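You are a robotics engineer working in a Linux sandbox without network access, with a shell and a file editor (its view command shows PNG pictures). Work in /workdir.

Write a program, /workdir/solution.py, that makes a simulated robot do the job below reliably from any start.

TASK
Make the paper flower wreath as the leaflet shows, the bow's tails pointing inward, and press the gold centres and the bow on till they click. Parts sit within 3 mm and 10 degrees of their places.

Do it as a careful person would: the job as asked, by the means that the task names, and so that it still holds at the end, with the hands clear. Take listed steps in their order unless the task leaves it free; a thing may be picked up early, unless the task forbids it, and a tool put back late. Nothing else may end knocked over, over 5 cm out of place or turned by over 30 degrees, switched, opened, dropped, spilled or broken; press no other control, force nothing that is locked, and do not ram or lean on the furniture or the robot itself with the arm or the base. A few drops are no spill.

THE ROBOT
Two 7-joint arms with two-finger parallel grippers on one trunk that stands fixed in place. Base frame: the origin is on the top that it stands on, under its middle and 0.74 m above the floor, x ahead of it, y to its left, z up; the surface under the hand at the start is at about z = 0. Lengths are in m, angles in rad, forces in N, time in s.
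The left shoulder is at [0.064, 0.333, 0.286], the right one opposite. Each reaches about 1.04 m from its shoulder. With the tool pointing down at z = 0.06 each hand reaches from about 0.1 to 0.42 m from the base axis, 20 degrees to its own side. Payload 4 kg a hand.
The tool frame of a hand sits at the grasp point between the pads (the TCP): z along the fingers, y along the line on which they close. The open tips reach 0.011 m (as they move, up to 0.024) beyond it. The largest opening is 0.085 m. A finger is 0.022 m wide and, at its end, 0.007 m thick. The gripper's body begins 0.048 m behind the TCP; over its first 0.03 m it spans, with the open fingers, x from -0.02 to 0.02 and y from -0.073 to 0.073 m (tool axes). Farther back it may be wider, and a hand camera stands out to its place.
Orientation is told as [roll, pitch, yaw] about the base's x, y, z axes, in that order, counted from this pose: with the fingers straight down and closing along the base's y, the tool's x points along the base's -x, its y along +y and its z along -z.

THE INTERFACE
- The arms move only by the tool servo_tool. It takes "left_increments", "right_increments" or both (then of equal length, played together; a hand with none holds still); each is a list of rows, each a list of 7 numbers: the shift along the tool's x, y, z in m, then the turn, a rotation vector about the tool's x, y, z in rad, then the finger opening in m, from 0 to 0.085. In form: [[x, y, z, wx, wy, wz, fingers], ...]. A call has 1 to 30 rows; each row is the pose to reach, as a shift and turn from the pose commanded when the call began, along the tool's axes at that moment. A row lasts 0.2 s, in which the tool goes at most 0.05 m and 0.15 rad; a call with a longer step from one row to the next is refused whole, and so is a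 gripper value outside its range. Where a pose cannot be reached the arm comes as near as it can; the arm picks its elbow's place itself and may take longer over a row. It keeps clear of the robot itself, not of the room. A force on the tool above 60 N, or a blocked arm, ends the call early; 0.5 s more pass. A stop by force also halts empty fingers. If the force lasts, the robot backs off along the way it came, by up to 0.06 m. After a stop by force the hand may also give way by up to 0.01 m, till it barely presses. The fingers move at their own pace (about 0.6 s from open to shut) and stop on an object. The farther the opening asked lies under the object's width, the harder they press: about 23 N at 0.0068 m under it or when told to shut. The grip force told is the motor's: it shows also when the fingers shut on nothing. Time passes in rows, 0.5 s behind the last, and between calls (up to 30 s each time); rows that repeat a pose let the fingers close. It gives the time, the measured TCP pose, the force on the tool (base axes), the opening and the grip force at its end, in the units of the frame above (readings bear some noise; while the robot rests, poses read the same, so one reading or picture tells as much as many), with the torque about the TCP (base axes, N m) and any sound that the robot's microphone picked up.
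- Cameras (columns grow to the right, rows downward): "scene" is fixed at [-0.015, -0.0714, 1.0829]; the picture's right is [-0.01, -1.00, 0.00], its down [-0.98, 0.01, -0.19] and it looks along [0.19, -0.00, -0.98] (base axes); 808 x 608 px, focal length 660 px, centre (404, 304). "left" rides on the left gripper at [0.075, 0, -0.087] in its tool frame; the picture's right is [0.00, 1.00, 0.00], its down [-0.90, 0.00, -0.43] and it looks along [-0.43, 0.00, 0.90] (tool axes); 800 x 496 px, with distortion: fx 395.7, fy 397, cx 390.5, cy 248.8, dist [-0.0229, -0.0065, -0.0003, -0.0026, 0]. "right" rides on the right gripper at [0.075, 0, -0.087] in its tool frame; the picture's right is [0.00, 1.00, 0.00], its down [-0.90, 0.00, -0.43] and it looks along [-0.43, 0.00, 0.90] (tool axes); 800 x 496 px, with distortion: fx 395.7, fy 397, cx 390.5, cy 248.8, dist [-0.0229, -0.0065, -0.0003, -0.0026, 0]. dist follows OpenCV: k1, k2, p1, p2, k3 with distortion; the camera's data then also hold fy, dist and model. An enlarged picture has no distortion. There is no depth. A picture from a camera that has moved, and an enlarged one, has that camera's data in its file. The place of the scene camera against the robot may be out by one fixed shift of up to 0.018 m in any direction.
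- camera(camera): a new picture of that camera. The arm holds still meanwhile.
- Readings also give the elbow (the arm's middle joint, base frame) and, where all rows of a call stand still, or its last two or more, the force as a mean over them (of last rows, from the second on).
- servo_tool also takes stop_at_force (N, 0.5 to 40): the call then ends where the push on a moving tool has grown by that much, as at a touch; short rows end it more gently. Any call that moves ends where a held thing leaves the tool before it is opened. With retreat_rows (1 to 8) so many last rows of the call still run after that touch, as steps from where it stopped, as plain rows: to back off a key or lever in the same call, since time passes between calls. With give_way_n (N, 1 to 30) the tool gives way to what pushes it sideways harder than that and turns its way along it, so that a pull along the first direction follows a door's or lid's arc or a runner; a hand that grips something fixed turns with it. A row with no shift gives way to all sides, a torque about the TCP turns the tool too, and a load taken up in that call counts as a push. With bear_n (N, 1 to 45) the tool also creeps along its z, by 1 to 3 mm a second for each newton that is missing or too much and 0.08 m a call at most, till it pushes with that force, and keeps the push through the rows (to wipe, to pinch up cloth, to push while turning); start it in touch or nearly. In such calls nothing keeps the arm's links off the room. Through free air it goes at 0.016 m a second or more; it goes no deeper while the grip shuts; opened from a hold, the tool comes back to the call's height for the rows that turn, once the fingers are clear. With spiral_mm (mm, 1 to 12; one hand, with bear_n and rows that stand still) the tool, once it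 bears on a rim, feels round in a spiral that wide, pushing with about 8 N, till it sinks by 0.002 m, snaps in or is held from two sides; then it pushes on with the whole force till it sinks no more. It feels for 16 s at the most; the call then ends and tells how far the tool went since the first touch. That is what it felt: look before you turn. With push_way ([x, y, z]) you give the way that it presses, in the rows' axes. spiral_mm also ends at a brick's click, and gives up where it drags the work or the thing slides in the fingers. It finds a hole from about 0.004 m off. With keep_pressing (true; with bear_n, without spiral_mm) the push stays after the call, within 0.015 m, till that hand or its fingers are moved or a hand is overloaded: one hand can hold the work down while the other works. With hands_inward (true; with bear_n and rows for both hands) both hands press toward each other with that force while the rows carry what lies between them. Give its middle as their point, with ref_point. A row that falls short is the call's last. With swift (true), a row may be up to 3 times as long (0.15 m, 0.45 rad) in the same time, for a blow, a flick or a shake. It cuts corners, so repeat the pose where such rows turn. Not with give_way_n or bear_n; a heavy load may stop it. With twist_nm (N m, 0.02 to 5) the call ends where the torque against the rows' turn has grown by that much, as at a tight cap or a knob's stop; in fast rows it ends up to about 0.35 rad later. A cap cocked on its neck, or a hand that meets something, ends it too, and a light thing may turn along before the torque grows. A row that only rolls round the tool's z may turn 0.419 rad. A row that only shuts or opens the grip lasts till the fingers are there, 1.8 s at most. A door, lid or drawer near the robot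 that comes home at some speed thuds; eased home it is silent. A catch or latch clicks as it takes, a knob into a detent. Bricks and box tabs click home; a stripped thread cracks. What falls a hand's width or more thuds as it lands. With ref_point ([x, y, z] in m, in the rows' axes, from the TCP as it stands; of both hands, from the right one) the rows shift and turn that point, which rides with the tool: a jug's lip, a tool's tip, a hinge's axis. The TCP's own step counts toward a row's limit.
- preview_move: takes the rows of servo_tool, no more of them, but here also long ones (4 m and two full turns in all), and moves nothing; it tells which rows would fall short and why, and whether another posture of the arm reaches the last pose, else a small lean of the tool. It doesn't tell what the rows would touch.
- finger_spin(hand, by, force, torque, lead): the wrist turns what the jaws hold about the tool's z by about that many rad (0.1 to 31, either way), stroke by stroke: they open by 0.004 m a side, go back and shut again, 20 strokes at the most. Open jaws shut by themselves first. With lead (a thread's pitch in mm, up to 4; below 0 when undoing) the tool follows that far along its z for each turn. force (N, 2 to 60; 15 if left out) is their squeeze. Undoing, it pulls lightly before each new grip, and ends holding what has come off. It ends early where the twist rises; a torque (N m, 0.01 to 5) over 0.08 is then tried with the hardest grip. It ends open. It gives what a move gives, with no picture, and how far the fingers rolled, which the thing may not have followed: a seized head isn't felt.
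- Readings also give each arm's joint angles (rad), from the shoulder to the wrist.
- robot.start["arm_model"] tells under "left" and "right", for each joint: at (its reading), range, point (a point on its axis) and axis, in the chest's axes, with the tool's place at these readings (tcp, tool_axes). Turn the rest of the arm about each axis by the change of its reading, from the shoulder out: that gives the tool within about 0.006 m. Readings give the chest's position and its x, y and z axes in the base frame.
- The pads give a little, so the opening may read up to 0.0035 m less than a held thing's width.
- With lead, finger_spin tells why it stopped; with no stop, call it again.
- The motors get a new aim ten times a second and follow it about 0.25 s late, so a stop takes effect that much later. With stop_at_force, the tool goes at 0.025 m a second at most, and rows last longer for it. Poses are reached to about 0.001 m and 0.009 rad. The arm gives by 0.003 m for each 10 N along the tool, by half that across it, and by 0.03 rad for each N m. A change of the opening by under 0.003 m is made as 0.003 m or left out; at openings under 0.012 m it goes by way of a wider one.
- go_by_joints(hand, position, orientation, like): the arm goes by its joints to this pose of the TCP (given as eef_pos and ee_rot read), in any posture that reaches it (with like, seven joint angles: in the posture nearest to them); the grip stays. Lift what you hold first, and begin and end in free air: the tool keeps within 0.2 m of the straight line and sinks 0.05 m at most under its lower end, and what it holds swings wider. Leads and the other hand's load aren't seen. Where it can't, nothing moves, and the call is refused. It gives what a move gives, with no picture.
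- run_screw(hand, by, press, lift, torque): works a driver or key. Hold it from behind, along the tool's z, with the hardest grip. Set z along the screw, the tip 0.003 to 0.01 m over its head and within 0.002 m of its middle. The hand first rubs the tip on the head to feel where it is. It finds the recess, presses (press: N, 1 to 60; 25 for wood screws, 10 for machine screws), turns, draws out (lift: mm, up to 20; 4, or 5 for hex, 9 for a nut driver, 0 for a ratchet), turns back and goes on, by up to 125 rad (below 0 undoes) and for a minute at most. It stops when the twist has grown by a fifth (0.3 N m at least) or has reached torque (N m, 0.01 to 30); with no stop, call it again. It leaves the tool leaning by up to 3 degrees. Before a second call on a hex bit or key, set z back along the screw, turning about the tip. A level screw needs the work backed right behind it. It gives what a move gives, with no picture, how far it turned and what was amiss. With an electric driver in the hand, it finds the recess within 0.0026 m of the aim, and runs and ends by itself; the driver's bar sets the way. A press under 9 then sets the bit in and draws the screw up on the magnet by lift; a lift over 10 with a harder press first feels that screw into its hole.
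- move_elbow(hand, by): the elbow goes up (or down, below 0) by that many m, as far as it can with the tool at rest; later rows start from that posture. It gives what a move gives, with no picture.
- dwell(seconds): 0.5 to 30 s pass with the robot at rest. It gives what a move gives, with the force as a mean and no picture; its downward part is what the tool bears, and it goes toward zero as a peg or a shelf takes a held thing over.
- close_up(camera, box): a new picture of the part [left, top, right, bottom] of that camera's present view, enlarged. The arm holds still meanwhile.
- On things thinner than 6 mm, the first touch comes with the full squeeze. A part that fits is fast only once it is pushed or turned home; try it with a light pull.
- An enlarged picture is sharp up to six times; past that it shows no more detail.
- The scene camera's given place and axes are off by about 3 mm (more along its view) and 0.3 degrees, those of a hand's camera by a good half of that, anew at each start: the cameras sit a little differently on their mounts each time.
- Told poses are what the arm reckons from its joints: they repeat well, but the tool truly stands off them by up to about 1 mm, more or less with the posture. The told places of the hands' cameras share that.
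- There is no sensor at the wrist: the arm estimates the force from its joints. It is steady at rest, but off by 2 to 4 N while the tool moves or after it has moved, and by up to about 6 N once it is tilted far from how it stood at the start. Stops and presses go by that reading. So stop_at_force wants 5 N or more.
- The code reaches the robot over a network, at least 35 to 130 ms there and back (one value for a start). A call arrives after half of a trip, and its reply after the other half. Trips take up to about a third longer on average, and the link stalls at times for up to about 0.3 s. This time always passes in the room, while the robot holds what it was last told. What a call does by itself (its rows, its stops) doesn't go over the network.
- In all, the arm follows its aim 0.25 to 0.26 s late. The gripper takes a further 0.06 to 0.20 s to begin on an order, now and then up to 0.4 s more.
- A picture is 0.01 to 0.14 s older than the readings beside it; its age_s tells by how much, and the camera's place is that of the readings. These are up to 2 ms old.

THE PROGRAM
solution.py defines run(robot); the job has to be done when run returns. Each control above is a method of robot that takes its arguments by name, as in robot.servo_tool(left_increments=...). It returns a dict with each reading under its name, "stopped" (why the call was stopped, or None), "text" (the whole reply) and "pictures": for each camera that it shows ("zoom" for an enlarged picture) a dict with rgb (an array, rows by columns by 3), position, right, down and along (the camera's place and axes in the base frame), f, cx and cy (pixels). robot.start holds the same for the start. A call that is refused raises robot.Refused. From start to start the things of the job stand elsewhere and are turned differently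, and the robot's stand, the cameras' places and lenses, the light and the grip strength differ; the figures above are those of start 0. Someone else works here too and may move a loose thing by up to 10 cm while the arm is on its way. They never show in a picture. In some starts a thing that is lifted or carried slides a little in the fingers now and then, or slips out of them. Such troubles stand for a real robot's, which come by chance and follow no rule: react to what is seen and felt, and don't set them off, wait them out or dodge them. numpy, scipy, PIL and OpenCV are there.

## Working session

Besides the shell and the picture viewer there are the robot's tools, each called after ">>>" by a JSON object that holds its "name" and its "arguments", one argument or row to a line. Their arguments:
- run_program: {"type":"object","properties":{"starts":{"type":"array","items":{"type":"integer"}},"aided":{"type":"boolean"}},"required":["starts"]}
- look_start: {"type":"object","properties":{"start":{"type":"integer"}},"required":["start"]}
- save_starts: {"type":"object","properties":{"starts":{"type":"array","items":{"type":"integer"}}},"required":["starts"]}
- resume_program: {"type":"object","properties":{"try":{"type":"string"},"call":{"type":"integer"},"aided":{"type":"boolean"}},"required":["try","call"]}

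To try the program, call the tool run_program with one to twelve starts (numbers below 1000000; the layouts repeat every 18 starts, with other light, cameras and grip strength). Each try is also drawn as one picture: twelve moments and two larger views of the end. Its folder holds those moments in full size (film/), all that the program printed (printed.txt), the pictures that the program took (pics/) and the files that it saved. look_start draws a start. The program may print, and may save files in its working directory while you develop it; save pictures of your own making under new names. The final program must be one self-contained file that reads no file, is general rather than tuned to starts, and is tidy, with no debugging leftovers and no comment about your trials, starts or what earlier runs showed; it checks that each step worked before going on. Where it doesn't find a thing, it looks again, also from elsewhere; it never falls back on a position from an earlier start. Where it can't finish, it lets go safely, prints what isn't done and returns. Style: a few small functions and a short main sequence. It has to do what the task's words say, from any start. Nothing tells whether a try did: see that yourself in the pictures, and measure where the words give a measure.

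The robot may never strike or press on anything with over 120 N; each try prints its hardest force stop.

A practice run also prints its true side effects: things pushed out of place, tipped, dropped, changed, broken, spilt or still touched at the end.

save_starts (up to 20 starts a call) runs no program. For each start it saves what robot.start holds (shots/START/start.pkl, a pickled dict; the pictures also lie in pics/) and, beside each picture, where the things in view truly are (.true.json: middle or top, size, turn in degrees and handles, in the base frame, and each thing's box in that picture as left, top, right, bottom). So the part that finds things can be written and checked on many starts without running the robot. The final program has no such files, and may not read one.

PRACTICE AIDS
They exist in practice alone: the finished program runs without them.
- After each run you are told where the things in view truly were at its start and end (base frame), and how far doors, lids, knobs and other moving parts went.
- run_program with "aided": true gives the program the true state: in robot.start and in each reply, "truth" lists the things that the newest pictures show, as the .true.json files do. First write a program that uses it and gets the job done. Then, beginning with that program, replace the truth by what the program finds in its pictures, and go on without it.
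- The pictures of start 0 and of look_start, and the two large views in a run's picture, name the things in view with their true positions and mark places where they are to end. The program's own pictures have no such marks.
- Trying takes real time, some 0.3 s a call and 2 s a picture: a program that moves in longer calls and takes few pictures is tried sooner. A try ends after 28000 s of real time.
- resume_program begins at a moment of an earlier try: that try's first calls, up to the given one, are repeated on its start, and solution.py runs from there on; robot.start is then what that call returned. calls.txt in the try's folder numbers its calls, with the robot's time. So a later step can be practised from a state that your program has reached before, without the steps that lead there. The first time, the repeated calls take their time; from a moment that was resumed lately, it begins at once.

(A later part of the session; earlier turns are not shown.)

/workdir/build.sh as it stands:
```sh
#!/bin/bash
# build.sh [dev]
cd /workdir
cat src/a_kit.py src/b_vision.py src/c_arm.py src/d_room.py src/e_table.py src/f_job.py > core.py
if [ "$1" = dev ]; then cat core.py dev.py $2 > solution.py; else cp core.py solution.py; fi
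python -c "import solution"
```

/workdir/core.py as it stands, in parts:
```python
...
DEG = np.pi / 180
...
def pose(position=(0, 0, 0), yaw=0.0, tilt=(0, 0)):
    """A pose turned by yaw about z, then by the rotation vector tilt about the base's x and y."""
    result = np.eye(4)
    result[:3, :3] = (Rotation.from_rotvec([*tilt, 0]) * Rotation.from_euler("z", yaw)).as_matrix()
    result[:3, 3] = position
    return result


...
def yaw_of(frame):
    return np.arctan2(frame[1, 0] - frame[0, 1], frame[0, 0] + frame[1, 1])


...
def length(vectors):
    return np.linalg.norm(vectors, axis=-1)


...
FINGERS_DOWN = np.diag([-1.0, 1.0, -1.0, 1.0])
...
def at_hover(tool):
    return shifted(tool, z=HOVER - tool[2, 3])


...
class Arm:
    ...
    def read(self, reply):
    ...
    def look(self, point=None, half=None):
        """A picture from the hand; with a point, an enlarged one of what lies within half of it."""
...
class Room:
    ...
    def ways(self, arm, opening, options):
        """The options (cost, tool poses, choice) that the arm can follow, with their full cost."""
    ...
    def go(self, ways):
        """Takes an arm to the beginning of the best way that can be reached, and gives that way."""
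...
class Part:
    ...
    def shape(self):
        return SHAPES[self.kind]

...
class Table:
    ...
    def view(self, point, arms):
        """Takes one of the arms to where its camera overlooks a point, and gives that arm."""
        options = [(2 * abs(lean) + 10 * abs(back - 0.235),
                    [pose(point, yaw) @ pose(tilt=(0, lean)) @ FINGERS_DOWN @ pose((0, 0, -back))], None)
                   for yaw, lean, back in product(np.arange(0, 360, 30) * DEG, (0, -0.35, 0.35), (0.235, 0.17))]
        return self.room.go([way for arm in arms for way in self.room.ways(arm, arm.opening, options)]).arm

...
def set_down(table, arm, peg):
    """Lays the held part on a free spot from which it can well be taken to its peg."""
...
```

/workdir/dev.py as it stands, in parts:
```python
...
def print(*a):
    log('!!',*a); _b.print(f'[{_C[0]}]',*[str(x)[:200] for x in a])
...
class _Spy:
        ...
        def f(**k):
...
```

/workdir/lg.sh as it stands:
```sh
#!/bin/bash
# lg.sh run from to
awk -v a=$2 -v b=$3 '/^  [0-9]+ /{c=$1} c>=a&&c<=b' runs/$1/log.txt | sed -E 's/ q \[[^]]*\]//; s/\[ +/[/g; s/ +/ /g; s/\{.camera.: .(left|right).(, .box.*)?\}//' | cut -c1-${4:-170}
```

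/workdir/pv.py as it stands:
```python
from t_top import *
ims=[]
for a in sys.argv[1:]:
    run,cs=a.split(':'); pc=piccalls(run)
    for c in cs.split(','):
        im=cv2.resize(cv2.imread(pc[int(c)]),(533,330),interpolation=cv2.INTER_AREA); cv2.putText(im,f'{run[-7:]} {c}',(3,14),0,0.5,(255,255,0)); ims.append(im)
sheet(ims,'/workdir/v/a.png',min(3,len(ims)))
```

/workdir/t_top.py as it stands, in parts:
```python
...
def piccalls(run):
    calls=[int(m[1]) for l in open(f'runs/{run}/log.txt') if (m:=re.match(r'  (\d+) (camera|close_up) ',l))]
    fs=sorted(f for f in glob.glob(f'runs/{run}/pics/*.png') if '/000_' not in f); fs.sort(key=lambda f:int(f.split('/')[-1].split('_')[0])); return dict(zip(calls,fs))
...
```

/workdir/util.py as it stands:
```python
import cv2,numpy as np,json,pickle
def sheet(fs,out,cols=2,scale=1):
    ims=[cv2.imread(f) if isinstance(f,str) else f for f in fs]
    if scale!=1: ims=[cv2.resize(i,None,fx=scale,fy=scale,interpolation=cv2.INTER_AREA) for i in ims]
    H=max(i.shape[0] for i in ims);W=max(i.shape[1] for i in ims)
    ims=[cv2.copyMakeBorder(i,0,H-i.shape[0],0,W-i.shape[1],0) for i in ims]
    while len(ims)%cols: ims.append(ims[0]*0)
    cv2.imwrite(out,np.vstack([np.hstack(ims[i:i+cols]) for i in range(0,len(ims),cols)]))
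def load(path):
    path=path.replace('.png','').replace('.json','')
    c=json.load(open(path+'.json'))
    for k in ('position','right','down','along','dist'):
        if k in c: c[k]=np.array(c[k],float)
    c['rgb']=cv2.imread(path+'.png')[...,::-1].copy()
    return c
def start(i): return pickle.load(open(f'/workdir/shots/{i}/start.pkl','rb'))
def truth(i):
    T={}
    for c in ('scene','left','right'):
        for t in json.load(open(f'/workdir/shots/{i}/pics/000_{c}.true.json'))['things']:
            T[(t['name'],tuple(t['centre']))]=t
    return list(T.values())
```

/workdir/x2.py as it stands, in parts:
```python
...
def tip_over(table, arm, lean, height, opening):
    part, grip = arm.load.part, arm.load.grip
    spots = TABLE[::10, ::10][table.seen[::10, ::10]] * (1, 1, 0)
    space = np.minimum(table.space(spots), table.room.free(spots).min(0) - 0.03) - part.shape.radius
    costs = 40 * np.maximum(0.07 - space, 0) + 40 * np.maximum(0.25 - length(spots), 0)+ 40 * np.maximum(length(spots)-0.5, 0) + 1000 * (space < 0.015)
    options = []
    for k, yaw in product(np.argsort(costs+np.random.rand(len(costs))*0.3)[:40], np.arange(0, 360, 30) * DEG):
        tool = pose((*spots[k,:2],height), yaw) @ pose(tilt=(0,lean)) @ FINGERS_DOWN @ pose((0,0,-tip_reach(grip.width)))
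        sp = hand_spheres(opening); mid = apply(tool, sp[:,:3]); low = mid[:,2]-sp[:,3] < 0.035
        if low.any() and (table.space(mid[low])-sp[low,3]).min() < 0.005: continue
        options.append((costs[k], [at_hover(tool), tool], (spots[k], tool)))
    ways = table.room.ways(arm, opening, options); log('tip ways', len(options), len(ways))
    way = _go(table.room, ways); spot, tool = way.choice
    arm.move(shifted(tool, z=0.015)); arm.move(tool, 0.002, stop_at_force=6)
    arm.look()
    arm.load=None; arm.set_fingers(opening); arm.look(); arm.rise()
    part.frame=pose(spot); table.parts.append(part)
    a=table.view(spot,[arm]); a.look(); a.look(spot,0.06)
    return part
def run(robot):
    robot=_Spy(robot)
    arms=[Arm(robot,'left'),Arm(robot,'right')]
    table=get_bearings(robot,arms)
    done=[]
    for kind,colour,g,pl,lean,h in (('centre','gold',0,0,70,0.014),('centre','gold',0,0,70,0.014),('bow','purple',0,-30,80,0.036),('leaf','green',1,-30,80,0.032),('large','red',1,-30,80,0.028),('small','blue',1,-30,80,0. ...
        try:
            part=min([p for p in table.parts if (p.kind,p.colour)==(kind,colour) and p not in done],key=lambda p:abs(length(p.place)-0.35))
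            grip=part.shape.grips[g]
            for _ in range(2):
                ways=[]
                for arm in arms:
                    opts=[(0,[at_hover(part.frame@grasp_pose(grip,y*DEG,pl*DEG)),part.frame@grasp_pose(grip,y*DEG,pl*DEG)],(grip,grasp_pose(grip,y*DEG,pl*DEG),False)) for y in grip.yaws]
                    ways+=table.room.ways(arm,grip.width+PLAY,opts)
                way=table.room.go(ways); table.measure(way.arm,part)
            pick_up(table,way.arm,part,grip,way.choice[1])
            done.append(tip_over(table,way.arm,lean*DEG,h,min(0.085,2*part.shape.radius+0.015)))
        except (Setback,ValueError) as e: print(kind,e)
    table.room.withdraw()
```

```bash
cd /workdir && grep -n "tip ways\|!!" runs/013_start1/log.txt; ./lg.sh 013_start1 12 64 150 | grep -v "^ way"; python - <<'EOF'
from t_top import *
print({c:f.split('/')[-1] for c,f in piccalls('013_start1').items()})
EOF
```

```text
49:tip ways 313 38
83:!! centre the fingers did not close on it
104:tip ways 373 71
105:!! bow no arm can get there
126:tip ways 353 62
165:tip ways 316 31
200:tip ways 276 43
 12 t34 go l [358.3 302.8 420.4] [0.3 0.2 174.9] w 85.0 g 0.1 F [0.6, 0.1, 0.7] 
 13 camera {'camera': 'scene'}
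 rough (401.7,-312.1,0.0) yaw 0.0 tilt 0.0 -> (400.1,-310.1,0.0) yaw 24.0 tilt 0.0 0.6
 rough (150.3,-171.8,0.0) yaw 0.0 tilt 0.0 -> (151.0,-171.5,0.0) yaw -24.0 tilt 0.0 0.61
 rough (332.0,-476.0,0.0) yaw 0.0 tilt 0.0 -> (332.2,-478.3,0.0) yaw 24.0 tilt 0.0 0.68
 rough (331.3,186.7,0.0) yaw 0.0 tilt 0.0 -> (331.3,186.7,0.0) yaw -21.0 tilt 0.0 0.55
 rough (302.2,-372.6,0.0) yaw 0.0 tilt 0.0 -> (301.2,-372.0,0.0) yaw -30.0 tilt 0.0 0.58
 rough (465.7,-421.7,0.0) yaw 0.0 tilt 0.0 -> (465.1,-420.2,0.0) yaw -18.0 tilt 0.0 0.51
 rough (156.0,154.0,0.0) yaw 0.0 tilt 0.0 -> (155.8,153.6,0.0) yaw 30.0 tilt 0.0 0.59
 rough (133.5,-88.7,0.0) yaw 0.0 tilt 0.0 -> (132.4,-87.5,0.0) yaw -21.0 tilt 0.0 0.6
 rough (449.0,-135.0,0.0) yaw 0.0 tilt 0.0 -> (449.2,-134.5,0.0) yaw 0.0 tilt 0.0 0.79
 rough (301.4,53.0,0.0) yaw 0.0 tilt 0.0 -> (301.4,53.0,0.0) yaw 0.0 tilt 0.0 0.8
 rough (138.8,10.0,0.0) yaw 0.0 tilt 0.0 -> (138.2,9.8,0.0) yaw 0.0 tilt 0.0 0.69
 rough (485.0,200.6,0.0) yaw 0.0 tilt 0.0 -> (484.3,200.3,0.0) yaw 6.0 tilt 0.0 0.59
 rough (77.2,-220.3,0.0) yaw 0.0 tilt 0.0 -> (76.9,-219.5,0.0) yaw 15.0 tilt 0.0 0.64
 14 t37 se l [358.6 302.4 420. ] [0.3 0.1 174.9] w 22.2 g 0.0 F [0.6, 0.1, 0.8] 
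 15 t41 go l [301.1 52.9 75.2] [-0.1 0. 179.9] w 22.2 g 0.0 F [0.3, 0.3, 2.1] 
 16 camera 
 rough (301.4,53.0,0.0) yaw 0.0 tilt 0.0 -> (301.4,54.5,0.0) yaw 0.0 tilt 0.0 0.76
 17 close_up 
 rough (301.4,54.5,0.0) yaw 0.0 tilt 0.0 -> (302.0,54.5,0.0) yaw 0.0 tilt 0.0 0.84
 18 t42 go l [301.9 54.6 74.9] [0. 0.1 180. ] w 22.2 g 0.1 F [-0.4, 0.4, 1.2] 
 19 camera 
 rough (302.0,54.5,0.0) yaw 0.0 tilt 0.0 -> (302.0,54.5,0.0) yaw 0.0 tilt 0.0 0.76
 20 close_up 
 rough (302.0,54.5,0.0) yaw 0.0 tilt 0.0 -> (302.0,54.8,0.0) yaw 0.0 tilt 0.0 0.85
 21 t44 se l [301.5 54.7 48.8] [-0.1 0. 180. ] w 22.2 g 0.1 F [-0.2, 0.2, 1.6] 
 22 t46 se l [301.7 54.7 29. ] [0. 0.1 180. ] w 22.2 g 0.1 F [0.0, 1.0, 2.2] 
 23 t48 se l [301.7 54.6 29.1] [0. 0.1 180. ] w 12.5 g 24.6 F [0.2, 0.9, 2.2] 
 24 t50 se l [301.8 54.9 75.2] [0. 0.1 180. ] w 12.5 g 24.1 F [-0.9, 1.6, 0.1] 
tip ways 313 38
 25 t52 go l [198.8 87.1 110.1] [0.1 -0.1 167.3] w 12.5 g 23.7 F [-0.3, 1.6, 1.4] 
 26 t55 go l [281.6 -206.2 72.7] [13.4 33. 134.2] w 12.5 g 23.7 F [0.4, 1.7, 0.4] 
 27 t58 go l [200.5 -417.7 75. ] [-0.1 69.8 89.7] w 12.5 g 23.4 F [2.1, 1.2, 1.3] 
 28 t59 se l [199.7 -417. 37. ] [0. 69.8 89.8] w 12.5 g 23.3 F [0.0, 0.5, 2.1] 
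 29 t62 se l [199.7 -416.9 22.1] [0. 69.8 89.8] w 12.5 g 23.6 F [1.0, 1.4, 1.3] 
 30 camera 
 31 t63 se l [199.8 -417. 22.3] [0. 69.8 89.8] w 27.3 g 0.1 F [0.9, 1.4, 1.1] 
 32 camera 
 33 t66 se l [200.4 -417.5 74.9] [0. 69.8 89.8] w 27.3 g 0.0 F [0.5, 0.1, 0.0] 
 34 t69 go l [256.9 -364.5 164.6] [-25.3 40.9 68.8] w 27.3 g 0.0 F [-0.2, 0.0, 0.5] 
 35 t72 go l [234.2 -202.1 287.8] [-19. 15.3 64.7] w 27.3 g 0.1 F [-0.1, -1.0, 0.6] 
 36 t75 go l [136. 40.3 420.1] [-0.3 0. 51. ] w 27.3 g 0.0 F [1.0, -0.3, 1.2] 
 37 t79 go l [240.2 -370.2 221.1] [0.2 20.1 60.1] w 27.3 g 0.1 F [0.4, 0.8, 1.4] 
 38 camera 
 39 close_up 
 40 t80 se l [240.1 -370.1 221. ] [0.2 20.1 60.1] w 23.0 g 0.0 F [0.5, 0.5, 1.0] 
 41 t85 go l [448.7 -134. 74.8] [-0.1 -0.1 0.3] w 23.0 g 0.2 F [-0.4, 0.0, 0.6] 
 42 camera 
 rough (449.2,-134.5,0.0) yaw 0.0 tilt 0.0 -> (449.7,-133.0,0.0) yaw 0.0 tilt 0.0 0.77
 43 close_up 
 rough (449.7,-133.0,0.0) yaw 0.0 tilt 0.0 -> (449.7,-133.0,0.0) yaw 0.0 tilt 0.0 0.85
 44 t86 go l [449.2 -133.5 74.8] [-0.1 -0.2 0.3] w 23.0 g 0.2 F [-0.9, -0.1, 1.3] 
 45 camera 
 rough (449.7,-133.0,0.0) yaw 0.0 tilt 0.0 -> (449.7,-133.0,0.0) yaw 0.0 tilt 0.0 0.78
 46 close_up 
 rough (449.7,-133.0,0.0) yaw 0.0 tilt 0.0 -> (449.5,-133.2,0.0) yaw 0.0 tilt 0.0 0.85
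 47 t88 se l [449.2 -133.5 49.2] [0. -0.2 0.3] w 23.0 g 0.1 F [0.2, 0.7, 2.4] 
 48 t91 se l [449.4 -133.2 28.9] [0. -0.2 0.3] w 23.0 g 0.0 F [0.3, 0.5, 0.9] 
 49 t92 se l [449.4 -133.2 28.9] [0. -0.2 -0.2] w 3.9 g 0.0 F [-0.2, 0.9, 1.6] 
 50 t94 se l [449.4 -133.2 28.9] [0. -0.2 -0.2] w 21.8 g 0.0 F [0.0, 0.7, 1.8] 
!! centre the fingers did not close on it
 51 t101 go l [358.3 302.8 420. ] [0. 0.3 175.1] w 21.8 g 0.1 F [-1.1, -0.1, 0.0] 
 52 t103 se r [320.5 -478.7 419.7] [0.2 -0.1 150. ] w 24.2 g 0.1 F [1.0, -0.2, -0.5] 
 53 t106 go r [338.6 -475.2 74.6] [-0.1 -29.8 -155.9] w 24.2 g 0.1 F [0.7, -1.2, -2.3] 
 54 camera 
 rough (332.2,-478.3,0.0) yaw 24.0 tilt 0.0 -> (330.8,-476.7,0.0) yaw 24.0 tilt 0.0 0.74
 55 close_up 
 rough (330.8,-476.7,0.0) yaw 24.0 tilt 0.0 -> (330.8,-476.7,-0.0) yaw 24.0 tilt 0.0 0.72
 exact (332.2,-475.9,1.5) yaw 22.9 tilt 0.2 1.0
 56 t107 go r [338.2 -473.1 75.1] [-0.1 -29.8 -157. ] w 24.2 g 0.0 F [1.0, -1.0, -2.3] 
 57 camera 
 rough (332.2,-475.9,1.5) yaw 22.9 tilt 0.0 -> (332.2,-475.9,1.5) yaw 22.9 tilt 0.0 0.75
 58 close_up 
 rough (332.2,-475.9,1.5) yaw 22.9 tilt 0.0 -> (332.4,-476.1,1.5) yaw 22.9 tilt 0.0 0.79
 exact (332.1,-476.0,1.3) yaw 22.9 tilt 0.2 1.0
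 59 t110 se r [338.5 -472.9 49.4] [-0.1 -29.8 -157. ] w 24.2 g 0.1 F [1.4, 0.0, -1.3] 
 60 t112 se r [338.2 -473.1 29.5] [-0.1 -29.8 -157. ] w 24.2 g 0.0 F [0.5, -1.1, -1.9] 
 61 t114 se r [338.2 -473.1 29.5] [0. -29.8 -157. ] w 13.3 g 21.3 F [0.5, -1.2, -1.5] 
 62 t116 se r [338.7 -473.2 74.9] [-0.1 -29.8 -157. ] w 13.3 g 21.8 F [1.2, -0.3, -2.7] 
tip ways 373 71
!! bow no arm can get there
 63 t124 go r [320.2 -478.8 420.1] [0.2 -0.2 150.1] w 13.3 g 21.7 F [0.7, 0.6, -1.1] 
 64 t126 se l [358.3 302.8 420.1] [-0.1 0. 175.1] w 67.5 g 0.1 F [0.3, 0.7, -0.1] 
{4: '006_scene.png', 5: '007_scene.png', 8: '011_left.png', 10: '013_left.png', 11: '014_zoom.png', 13: '017_scene.png', 16: '021_left.png', 17: '022_zoom.png', 19: '024_left.png', 20: '025_zoom.png', 30: '038_left.png', 32: '041_left.png', 38: '049_left.png', 39: '050_zoom.png', 42: '054_left.png', 43: '055_zoom.png', 45: '057_left.png', 46: '058_zoom.png', 54: '068_right.png', 55: '069_zoom.png', 57: '072_right.png', 58: '073_zoom.png', 66: '083_left.png', 67: '084_zoom.png', 69: '087_left.png', 70: '088_zoom.png', 80: '101_left.png', 82: '103_left.png', 86: '108_left.png', 87: '109_zoom.png', 91: '114_right.png', 92: '115_zoom.png', 97: '121_left.png', 98: '122_zoom.png', 109: '135_left.png', 111: '137_left.png', 115: '142_left.png', 116: '143_zoom.png', 119: '146_left.png', 120: '147_zoom.png', 122: '149_left.png', 123: '150_zoom.png', 133: '162_left.png', 135: '164_left.png', 140: '170_left.png', 141: '171_zoom.png'}
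```

```bash
cd /workdir && python pv.py 013_start1:30,32,39,80,82,87,109,111,116,133,135,141
```

```text
(no output)
```

View /workdir/v/a.png

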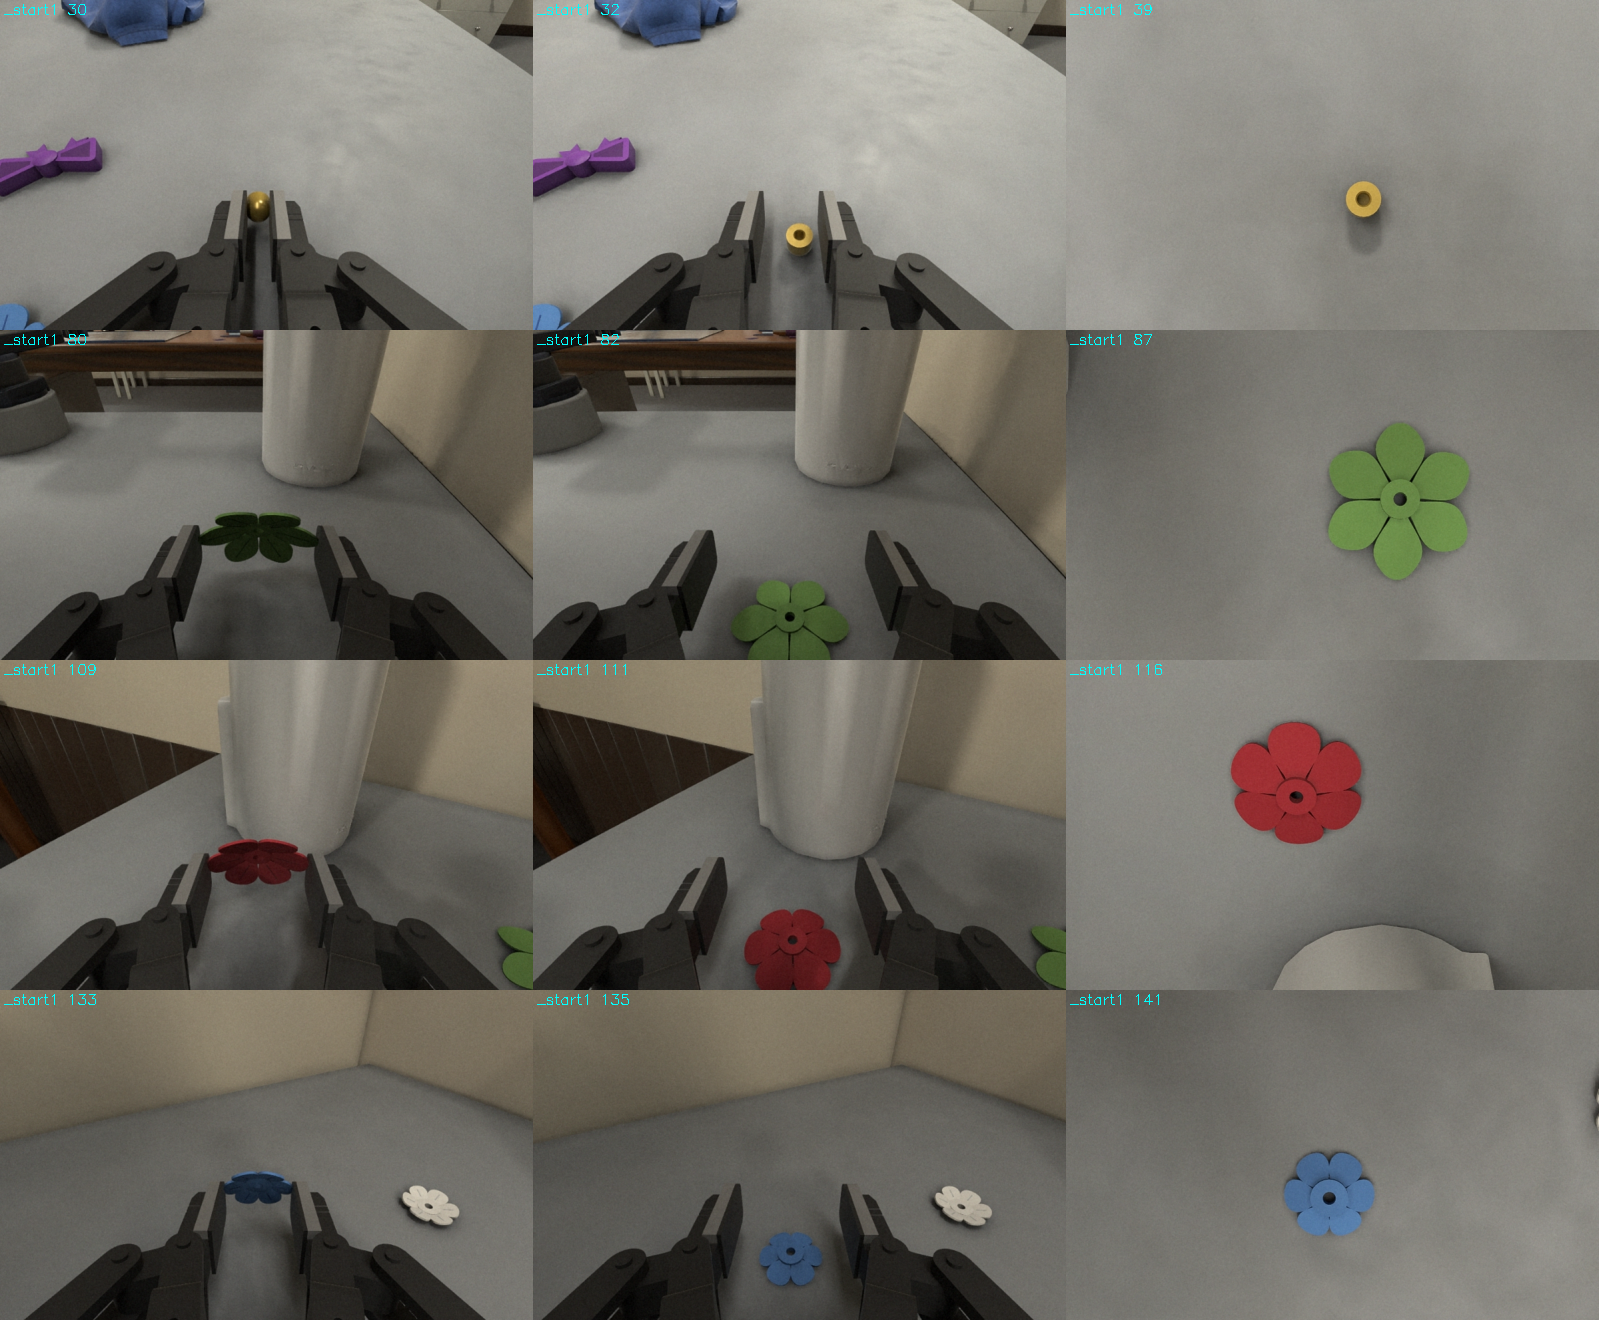

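```bash
cd /workdir && cat t_plan.py | head -80; grep -n "REFUSED" runs/013_start1/log.txt | head; grep "^  \(27\|62\|77\|106\|130\) " runs/013_start1/log.txt
```

```text
import sys,time,io,contextlib
from util import *
exec(open('core.py').read())
np.set_printoptions(precision=3,suppress=True,linewidth=200)
NM={'leaf rosette':('leaf','green'),'gold flower centre':('centre','gold'),'purple paper bow':('bow','purple')}
for a in ('large','small'):
    for c in FLOWERS: NM[f'{a} {c} flower']=(a,c)
class Fake:
    class Refused(Exception): pass
    def __init__(s,i):
        s.start=start(i); s.r={k:v for k,v in s.start.items() if k not in('pictures',)}; s.ch={k:Chain(s.start,k) for k in('left','right')}; s.n=0; s.t=0; s.log=[]
    def set(s,side,q):
        T=s.ch[side].forward(q[None])[2][0]; s.r[side+'_joint angles']=q; s.r[side+'_eef_pos']=T[:3,3]; s.r[side+'_ee_rot']=Rotation.from_matrix((T@FINGERS_DOWN)[:3,:3]).as_euler('xyz'); return dict(s.r,heard='snap')
    def go_by_joints(s,hand,position,orientation,like):
        s.n+=1; s.t+=0.7+np.abs(np.array(like)-s.r[hand+'_joint angles']).max()/0.3; return s.set(hand,np.array(like))
    def servo_tool(s,stop_at_force=None,**k):
        (name,rows),=k.items(); side=name.split('_')[0]; q=np.array(s.r[side+'_joint angles']); T=s.ch[side].forward(q[None])[2][0]
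        D=pose(rows[-1][:3]); D[:3,:3]=Rotation.from_rotvec(rows[-1][3:6]).as_matrix()
        q2,ok=s.ch[side].inverse((T@D)[None],q[None]); s.t+=0.5+0.2*len(rows)
        if not ok[0]: s.log.append(f'servo limit {side} {q2[0]}')
        s.r[side+'_grip_width']=max(rows[-1][6],s.held.get(side,0)); return s.set(side,q2[0])
    held={}
def sim(i,seed=None,verbose=False):
    global gauge,find_peg
    rb=Fake(i); T=truth(i); arms=[Arm(rb,'left'),Arm(rb,'right')]
    t=[t for t in T if 'leaflet' in t['name']][0];y=np.radians(t['yaw']+90);foot=np.array(t['centre'][:2])-0.0965*np.array([np.cos(y),np.sin(y)])
    tb=Table(rb,Room(arms,pose((*foot,0),y))); r=[t for t in T if 'ring' in t['name']][0]
    tb.ring=pose((*r['centre'][:2],0),r['yaw']*DEG); tb.seen[:]=length(TABLE-tb.ring[:3,3])<0.45
    for t in T:
        if t['name'] in NM:
            F=pose((*t['centre'][:2],0),t['yaw']*DEG)
            if 'bow' in t['name']: F=F@pose((0,0.008,0))
            tb.parts.append(Part(*NM[t['name']],F))
    if seed is not None:
        g=np.random.default_rng(seed)
        for p in tb.parts:
            for _ in range(20):
                q=p.place+[*g.uniform(-.07,.07,2),0]
                if tb.space(q,p)>p.shape.radius+0.01 and length(q-tb.ring[:3,3])>0.1 and tb.room.free(q).min()>0.03 and min(length((q-a.chain.shoulder)[:2]) for a in arms)>0.09 and length(q)>0.1: p.frame=pose(q,g.uniform(0,7)); break
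    tb.measure=lambda a,p:None; tb.forget=lambda p:None; tb.room.withdraw(); Arm.look=lambda *a:None
    gauge=lambda arm,shape,guess,*a:guess
    find_peg=lambda p,g,r:g
    out=[]
    _go=tb.room.go
    def go(ways):
        w=_go(ways); cc=tb.room.clearance(w.arm,w.joints,w.opening,tb.room.other(w.arm).spheres())[:,:3].min(0); c=cc.min(); cn='LWR'[cc.argmin()]
        if isinstance(w.choice,tuple):
            rb.held[w.arm.side]=w.choice[0].width; tl=tilt_of(w.arm.tool)/DEG
            out.append(f'{w.arm.side[0]}{"" if w.choice[2] else "*"}'+(f' t{tl:.0f}' if tl>1 else '')+(f' j{w.joints[0,2]:.1f}' if abs(w.joints[0,2])>.1 else '')+(f' {cn}{c*1e3:.0f}' if c<0.015 else '')+(f' ${w.cost:.0f}' if w.cost>7 else ''))
        elif c<0.015: out.append(f'({cn}{c*1e3:.0f})')
        return w
    tb.room.go=go
    out.append(str([tb.room.rests[a][[0,6]].round(1).tolist() for a in arms]));t0=time.time(); tb.view(tb.ring[:3,3],arms); res=[]
    for st in STEPS:
        if not any((p.kind,p.colour)==st[:2] for p in tb.parts): continue
        out.append('|')
        f=io.StringIO()
        with contextlib.redirect_stdout(f):
            try: mount(tb,*st); ok=True
            except Setback: ok=False
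        if f.getvalue(): out.append(f'!{set(f.getvalue().splitlines())}'+('' if ok else f' FAILED {[p.place for p in tb.parts if (p.kind,p.colour)==st[:2]]}'))
        if not ok:
            if any(a.load for a in arms):
                out.append('HELD')
                for a in arms: a.load=None
            else: tb.parts.remove(min([p for p in tb.parts if (p.kind,p.colour)==st[:2]],key=lambda p:length(p.place-peg_tip(tb.ring,st[2]))))
    print(i,f'cpu {time.time()-t0:.0f} swings {rb.n} t {rb.t:.0f}',' '.join(out),rb.log[:2] or '',flush=True)
if __name__=='__main__':
    for a in sys.argv[1:]:
        sim(*map(int,a.split(':')))
142:89 go_by_joints REFUSED it found no way there; nothing moved {'hand': 'right', 'position': [0.3978750315536451, -0.30519461749671484, 0.07500000000000007], 'orientation': [8.881784197001252e-16, -0.5235987755982989, -1.1519173063162584], 'like': [0.5396504947654175, 0.5614955785250757, 0.0, 2.2653056684438218, 0.9905926430188643, 0.6353971443753128, 0.5442876377988459]}
  27 t58 go l [ 200.5 -417.7   75. ] [-0.1 69.8 89.7] w 12.5 g 23.4 F [2.1, 1.2, 1.3] q [ 1.25  1.1  -0.02  1.71  0.37 -0.89 -0.11] 
  62 t116 se r [ 338.7 -473.2   74.9] [  -0.1  -29.8 -157. ] w 13.3 g 21.8 F [1.2, -0.3, -2.7] q [-0.2   0.68  0.    1.91  0.34  1.01  0.35] 
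  77 t151 go l [219.8 280.   75.3] [-1.7 80.  -1.7] w 56.9 g 8.4 F [-0.4, 1.2, 1.9] q [ 0.5   1.31  0.61  1.71 -0.37  1.76 -2.64] 
  106 t207 go l [ 90.  222.1  75. ] [ -0.4  80.2 -60.4] w 48.0 g 7.3 F [-1.3, 1.2, 1.8] q [ 0.67  1.35 -0.63  1.86  0.27  1.53  2.54] 
  130 t254 go l [369.  220.1  74.8] [  -0.1   80.3 -120.2] w 33.1 g 9.4 F [-2.0, 0.3, 1.2] q [ 1.6   1.3   0.59  1.92  0.52  1.05 -2.66] 
```

```bash
cd /workdir && python - <<'EOF'
import re
s=open('x2.py').read()
s=s.replace("costs = 40 * np.maximum(0.07 - space, 0)","costs = 3*length(spots-arm.tool[:3,3]) + 40 * np.maximum(0.07 - space, 0)")
s=s.replace("(('centre','gold',0,0,70,0.014),('centre','gold',0,0,70,0.014),('bow','purple',0,-30,80,0.036),('leaf','green',1,-30,80,0.032),('large','red',1,-30,80,0.028),('small','blue',1,-30,80,0.024))",
"(('centre','gold',0,0,70,0.014),('centre','gold',0,-25,65,0.014),('centre','gold',0,0,55,0.012),('bow','purple',0,-30,80,0.036),('leaf','green',1,-30,80,0.032),('large','red',1,-30,80,0.028),('small','blue',1,-30,80,0.024))")
s=s.replace("""    a=table.view(spot,[arm]); a.look(); a.look(spot,0.06)
""","""    c=spot+np.array([np.cos(yaw_of(tool@FINGERS_DOWN)),np.sin(yaw_of(tool@FINGERS_DOWN)),0])*0.7*part.shape.radius
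    for yaws in ((0,90,180,270),(45,135,225,315)):
        table.room.go(table.room.ways(arm,arm.opening,[(0,[at_hover(pose(c,y*DEG)@FINGERS_DOWN)],None) for y in yaws])); arm.look(); arm.look(c,0.04)
""")
s=s.replace("except (Setback,ValueError) as e: print(kind,e)","""except (Setback,ValueError) as e:
            print(kind,e)
            for a in arms:
                if a.load: set_down(table,a,'red')""")
open('x2.py','w').write(s)
EOF
./build.sh dev x2.py
```

```text
(no output)
```

>>> {"name": "run_program", "arguments": {
  "starts": [2],
  "aided": true
}}

```text
start 2: the program ran to its end; ended at 103 s after 42 calls; force stops 0; side effects: none; picture: runs/014_start2/film.png
truly, at the start (base frame, m): wreath ring middle [0.222, 0.01, 0.012], turned -94.0 degrees; leaf rosette middle [0.335, 0.266, 0.005], turned 30.0 degrees; large white flower middle [0.254, -0.167, 0.004], turned 168.0 degrees; small white flower middle [0.317, 0.19, 0.003], turned 49.0 degrees; leaf rosette middle [0.009, -0.203, 0.005], turned -169.0 degrees; large red flower middle [0.095, 0.245, 0.004], turned -97.0 degrees; small red flower middle [0.189, -0.141, 0.003], turned 116.0 degrees; leaf rosette middle [0.257, 0.352, 0.005], turned -100.0 degrees; large blue flower middle [0.35, -0.184, 0.004], turned 70.0 degrees; small blue flower middle [0.24, 0.202, 0.003], turned -106.0 degrees; gold flower centre middle [0.192, 0.154, 0.006], turned -120.0 degrees; gold flower centre middle [0.177, 0.281, 0.006], turned -174.0 degrees; gold flower centre middle [0.376, -0.061, 0.006], turned -23.0 degrees; wreath leaflet middle [0.505, 0.011, 0.133], turned -89.0 degrees
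truly, at the end (base frame, m): wreath ring middle [0.222, 0.01, 0.012], turned -94.0 degrees; large white flower middle [0.254, -0.167, 0.004], turned 168.0 degrees; small white flower middle [0.317, 0.19, 0.003], turned 49.0 degrees; leaf rosette middle [0.097, -0.229, 0.005], turned -119.0 degrees; large red flower middle [0.095, 0.245, 0.004], turned -97.0 degrees; small red flower middle [0.189, -0.14, 0.003], turned 117.0 degrees; large blue flower middle [0.35, -0.184, 0.004], turned 70.0 degrees; small blue flower middle [0.24, 0.202, 0.003], turned -106.0 degrees; gold flower centre middle [0.192, 0.154, 0.006], turned -120.0 degrees; gold flower centre middle [0.177, 0.281, 0.006], turned -174.0 degrees; gold flower centre middle [0.376, -0.061, 0.006], turned -23.0 degrees; purple paper bow middle [0.233, -0.248, 0.006], turned 107.0 degrees
[12] centre min() iterable argument is empty
[12] centre min() iterable argument is empty
[12] centre min() iterable argument is empty
[12] bow min() iterable argument is empty
[34] leaf no arm can get there
[40] large it is not where it was seen
[40] small min() iterable argument is empty
```

```bash
cd /workdir && ./lg.sh 014_start2 24 36 170 | grep -v "^ rough"; grep "^  3[0-9] t" runs/014_start2/log.txt | cut -c1-200; python pv.py 014_start2:4,12 2>/dev/null || true; grep -n "leaflet" runs/014_start2/log.txt
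```

```text
 24 t50 se l [12.4 -200.6 24.3] [0.1 -29.9 -138.8] w 56.8 g 6.3 F [-1.9, 1.3, 1.1] 
 25 t53 se l [12.3 -199.8 75.1] [0.1 -29.9 -138.9] w 56.8 g 7.2 F [-0.7, 1.4, -1.5] 
tip ways 437 64
 26 t67 go l [257.3 130.7 110.3] [0.1 -0.1 -24.3] w 56.8 g 6.9 F [-0.6, 0.4, -0.9] 
 27 t70 go l [141.6 -22.9 68.4] [-4.4 39.6 1.4] w 56.8 g 6.9 F [1.1, 1.9, -0.9] 
 28 t72 go l [97.1 -231.2 74.4] [-1.4 80. 28.6] w 56.8 g 6.8 F [-2.9, 2.9, -0.5] 
 29 t74 se l [96.7 -230.3 50.4] [-1.5 80.1 28.5] w 56.8 g 6.8 F [-1.0, 0.2, -0.1] 
 30 t76 se l [96.4 -230.3 36.8] [-0.8 79.5 29.3] w 56.8 g 6.9 F [-1.5, 0.8, 3.5] 
 31 camera 
 32 t78 se l [96.7 -230.5 37. ] [0. 79.6 30.3] w 71.9 g 0.0 F [-1.3, 1.5, 2.7] 
 33 camera 
 34 t80 se l [97. -230.3 75.1] [0. 80.2 30.1] w 71.9 g 0.0 F [-2.2, 2.0, -0.6] 
!! leaf no arm can get there
 35 t85 go l [313.1 -20.7 256.3] [42.1 26.5 96.4] w 71.9 g 0.0 F [-1.8, 0.5, -0.3] 
 36 t90 go l [360.3 328.9 420.1] [0.2 -0.1 179.9] w 71.9 g 0.0 F [-1.5, 0.7, -1.5] 
  30 t76 se l [  96.4 -230.3   36.8] [-0.8 79.5 29.3] w 56.8 g 6.9 F [-1.5, 0.8, 3.5] q [ 0.9   1.32 -0.06  1.5  -1.37  1.39  2.82] 
  32 t78 se l [  96.7 -230.5   37. ] [ 0.  79.6 30.3] w 71.9 g 0.0 F [-1.3, 1.5, 2.7] q [ 0.9   1.32 -0.06  1.5  -1.37  1.39  2.82] 
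  34 t80 se l [  97.  -230.3   75.1] [ 0.  80.2 30.1] w 71.9 g 0.0 F [-2.2, 2.0, -0.6] q [ 0.9   1.24 -0.05  1.55 -1.37  1.41  2.78] 
  35 t85 go l [313.1 -20.7 256.3] [42.1 26.5 96.4] w 71.9 g 0.0 F [-1.8, 0.5, -0.3] q [ 0.43  0.6  -0.06  1.54 -0.68  1.51  1.38] 
  36 t90 go l [360.3 328.9 420.1] [  0.2  -0.1 179.9] w 71.9 g 0.0 F [-1.5, 0.7, -1.5] q [ 0.08 -0.03  0.08  1.53  0.    1.65  0.  ] 
  37 t92 se r [ 358.7 -302.6  420. ] [   0.     0.  -174.8] w 58.1 g 0.2 F [0.1, -1.5, -1.7] q [ 0.04 -0.03 -0.04  1.53  0.    1.64  0.01] 
  38 t94 go r [311.2 102.6 278.1] [-27.1 -18.4 167.8] w 58.1 g 0.1 F [-1.8, -2.5, 0.0] q [ 0.7   0.32 -0.04  1.73 -0.63  0.96 -0.69] 
  39 t97 go r [ 83.8 231.7  75.4] [  0.2 -29.9 110.9] w 58.1 g 0.1 F [-2.1, 0.4, -1.4] q [ 1.38  0.68 -0.    1.92 -1.27  0.28 -1.39] 
1:leaflet (405.0,3.0,0.0) yaw 3.0 tilt 0.0 0.60476923
15:leaflet (408.0,9.0,0.0) yaw 1.0 tilt 0.0 0.47651613
```

```bash
cd /workdir && python - <<'EOF'
s=open('x2.py').read()
s=s.replace("""        table.room.go(table.room.ways(arm,arm.opening,[(0,[at_hover(pose(c,y*DEG)@FINGERS_DOWN)],None) for y in yaws])); arm.look(); arm.look(c,0.04)
""","""        try: table.room.go(table.room.ways(arm,arm.opening,[(0,[at_hover(pose(c,y*DEG)@FINGERS_DOWN)],None) for y in yaws])); arm.look(); arm.look(c,0.04)
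        except Setback as e: print('view',e)
""")
open('x2.py','w').write(s)
EOF
./build.sh dev x2.py
```

```text
(no output)
```

>>> {"name": "run_program", "arguments": {
  "starts": [1],
  "aided": true
}}

```text
start 1: the program ran to its end; ended at 310 s after 162 calls; force stops 0; side effects: none; picture: runs/015_start1/film.png
truly, at the start (base frame, m): wreath ring middle [0.32, -0.12, 0.012], turned -90.0 degrees; leaf rosette middle [0.131, -0.085, 0.005], turned 100.0 degrees; large white flower middle [0.075, -0.217, 0.004], turned -104.0 degrees; small white flower middle [0.486, 0.204, 0.003], turned 7.0 degrees; leaf rosette middle [0.464, -0.419, 0.005], turned 165.0 degrees; large red flower middle [0.4, -0.31, 0.004], turned 144.0 degrees; small red flower middle [0.149, -0.169, 0.003], turned 157.0 degrees; leaf rosette middle [0.155, 0.157, 0.005], turned -29.0 degrees; large blue flower middle [0.3, -0.37, 0.004], turned -88.0 degrees; small blue flower middle [0.332, 0.19, 0.003], turned -18.0 degrees; gold flower centre middle [0.137, 0.012, 0.006], turned -137.0 degrees; gold flower centre middle [0.301, 0.056, 0.006], turned 156.0 degrees; gold flower centre middle [0.449, -0.133, 0.006], turned 77.0 degrees; purple paper bow middle [0.334, -0.485, 0.006], turned 23.0 degrees; wreath leaflet middle [0.58, -0.129, 0.133], turned -93.0 degrees
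truly, at the end (base frame, m): wreath ring middle [0.32, -0.12, 0.012], turned -90.0 degrees; leaf rosette middle [0.131, -0.085, 0.005], turned 100.0 degrees; large white flower middle [0.075, -0.217, 0.004], turned -104.0 degrees; small white flower middle [0.486, 0.204, 0.003], turned 7.0 degrees; leaf rosette middle [0.464, -0.419, 0.005], turned 165.0 degrees; large red flower middle [0.38, -0.379, 0.004], turned 120.0 degrees; small red flower middle [0.149, -0.169, 0.003], turned 157.0 degrees; leaf rosette middle [0.173, 0.197, 0.005], turned -94.0 degrees; large blue flower middle [0.3, -0.37, 0.004], turned -88.0 degrees; small blue flower middle [0.274, 0.279, 0.003], turned 24.0 degrees; gold flower centre middle [0.198, -0.015, 0.006], turned -107.0 degrees; gold flower centre middle [0.335, 0.072, 0.007], turned -92.0 degrees; gold flower centre middle [0.199, -0.297, 0.006], turned -171.0 degrees; purple paper bow middle [0.364, -0.488, 0.006], turned 30.0 degrees
[82] centre the fingers did not close on it
[95] bow no arm can get there
[121] view no arm can get there
[121] view no arm can get there
[134] large no arm can get there
[160] view no arm can get there
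[160] view no arm can get there
```

```bash
cd /workdir && grep -n "REFUSED" runs/015_start1/log.txt | cut -c1-330 | head -20; python pv.py 015_start1:$(python - <<'EOF'
from t_top import *
pc=piccalls('015_start1')
print(','.join([str(c) for c,f in pc.items() if 30<c<72 and 'zoom' in f][:6]))
EOF
)
```

```text
(no output)
```

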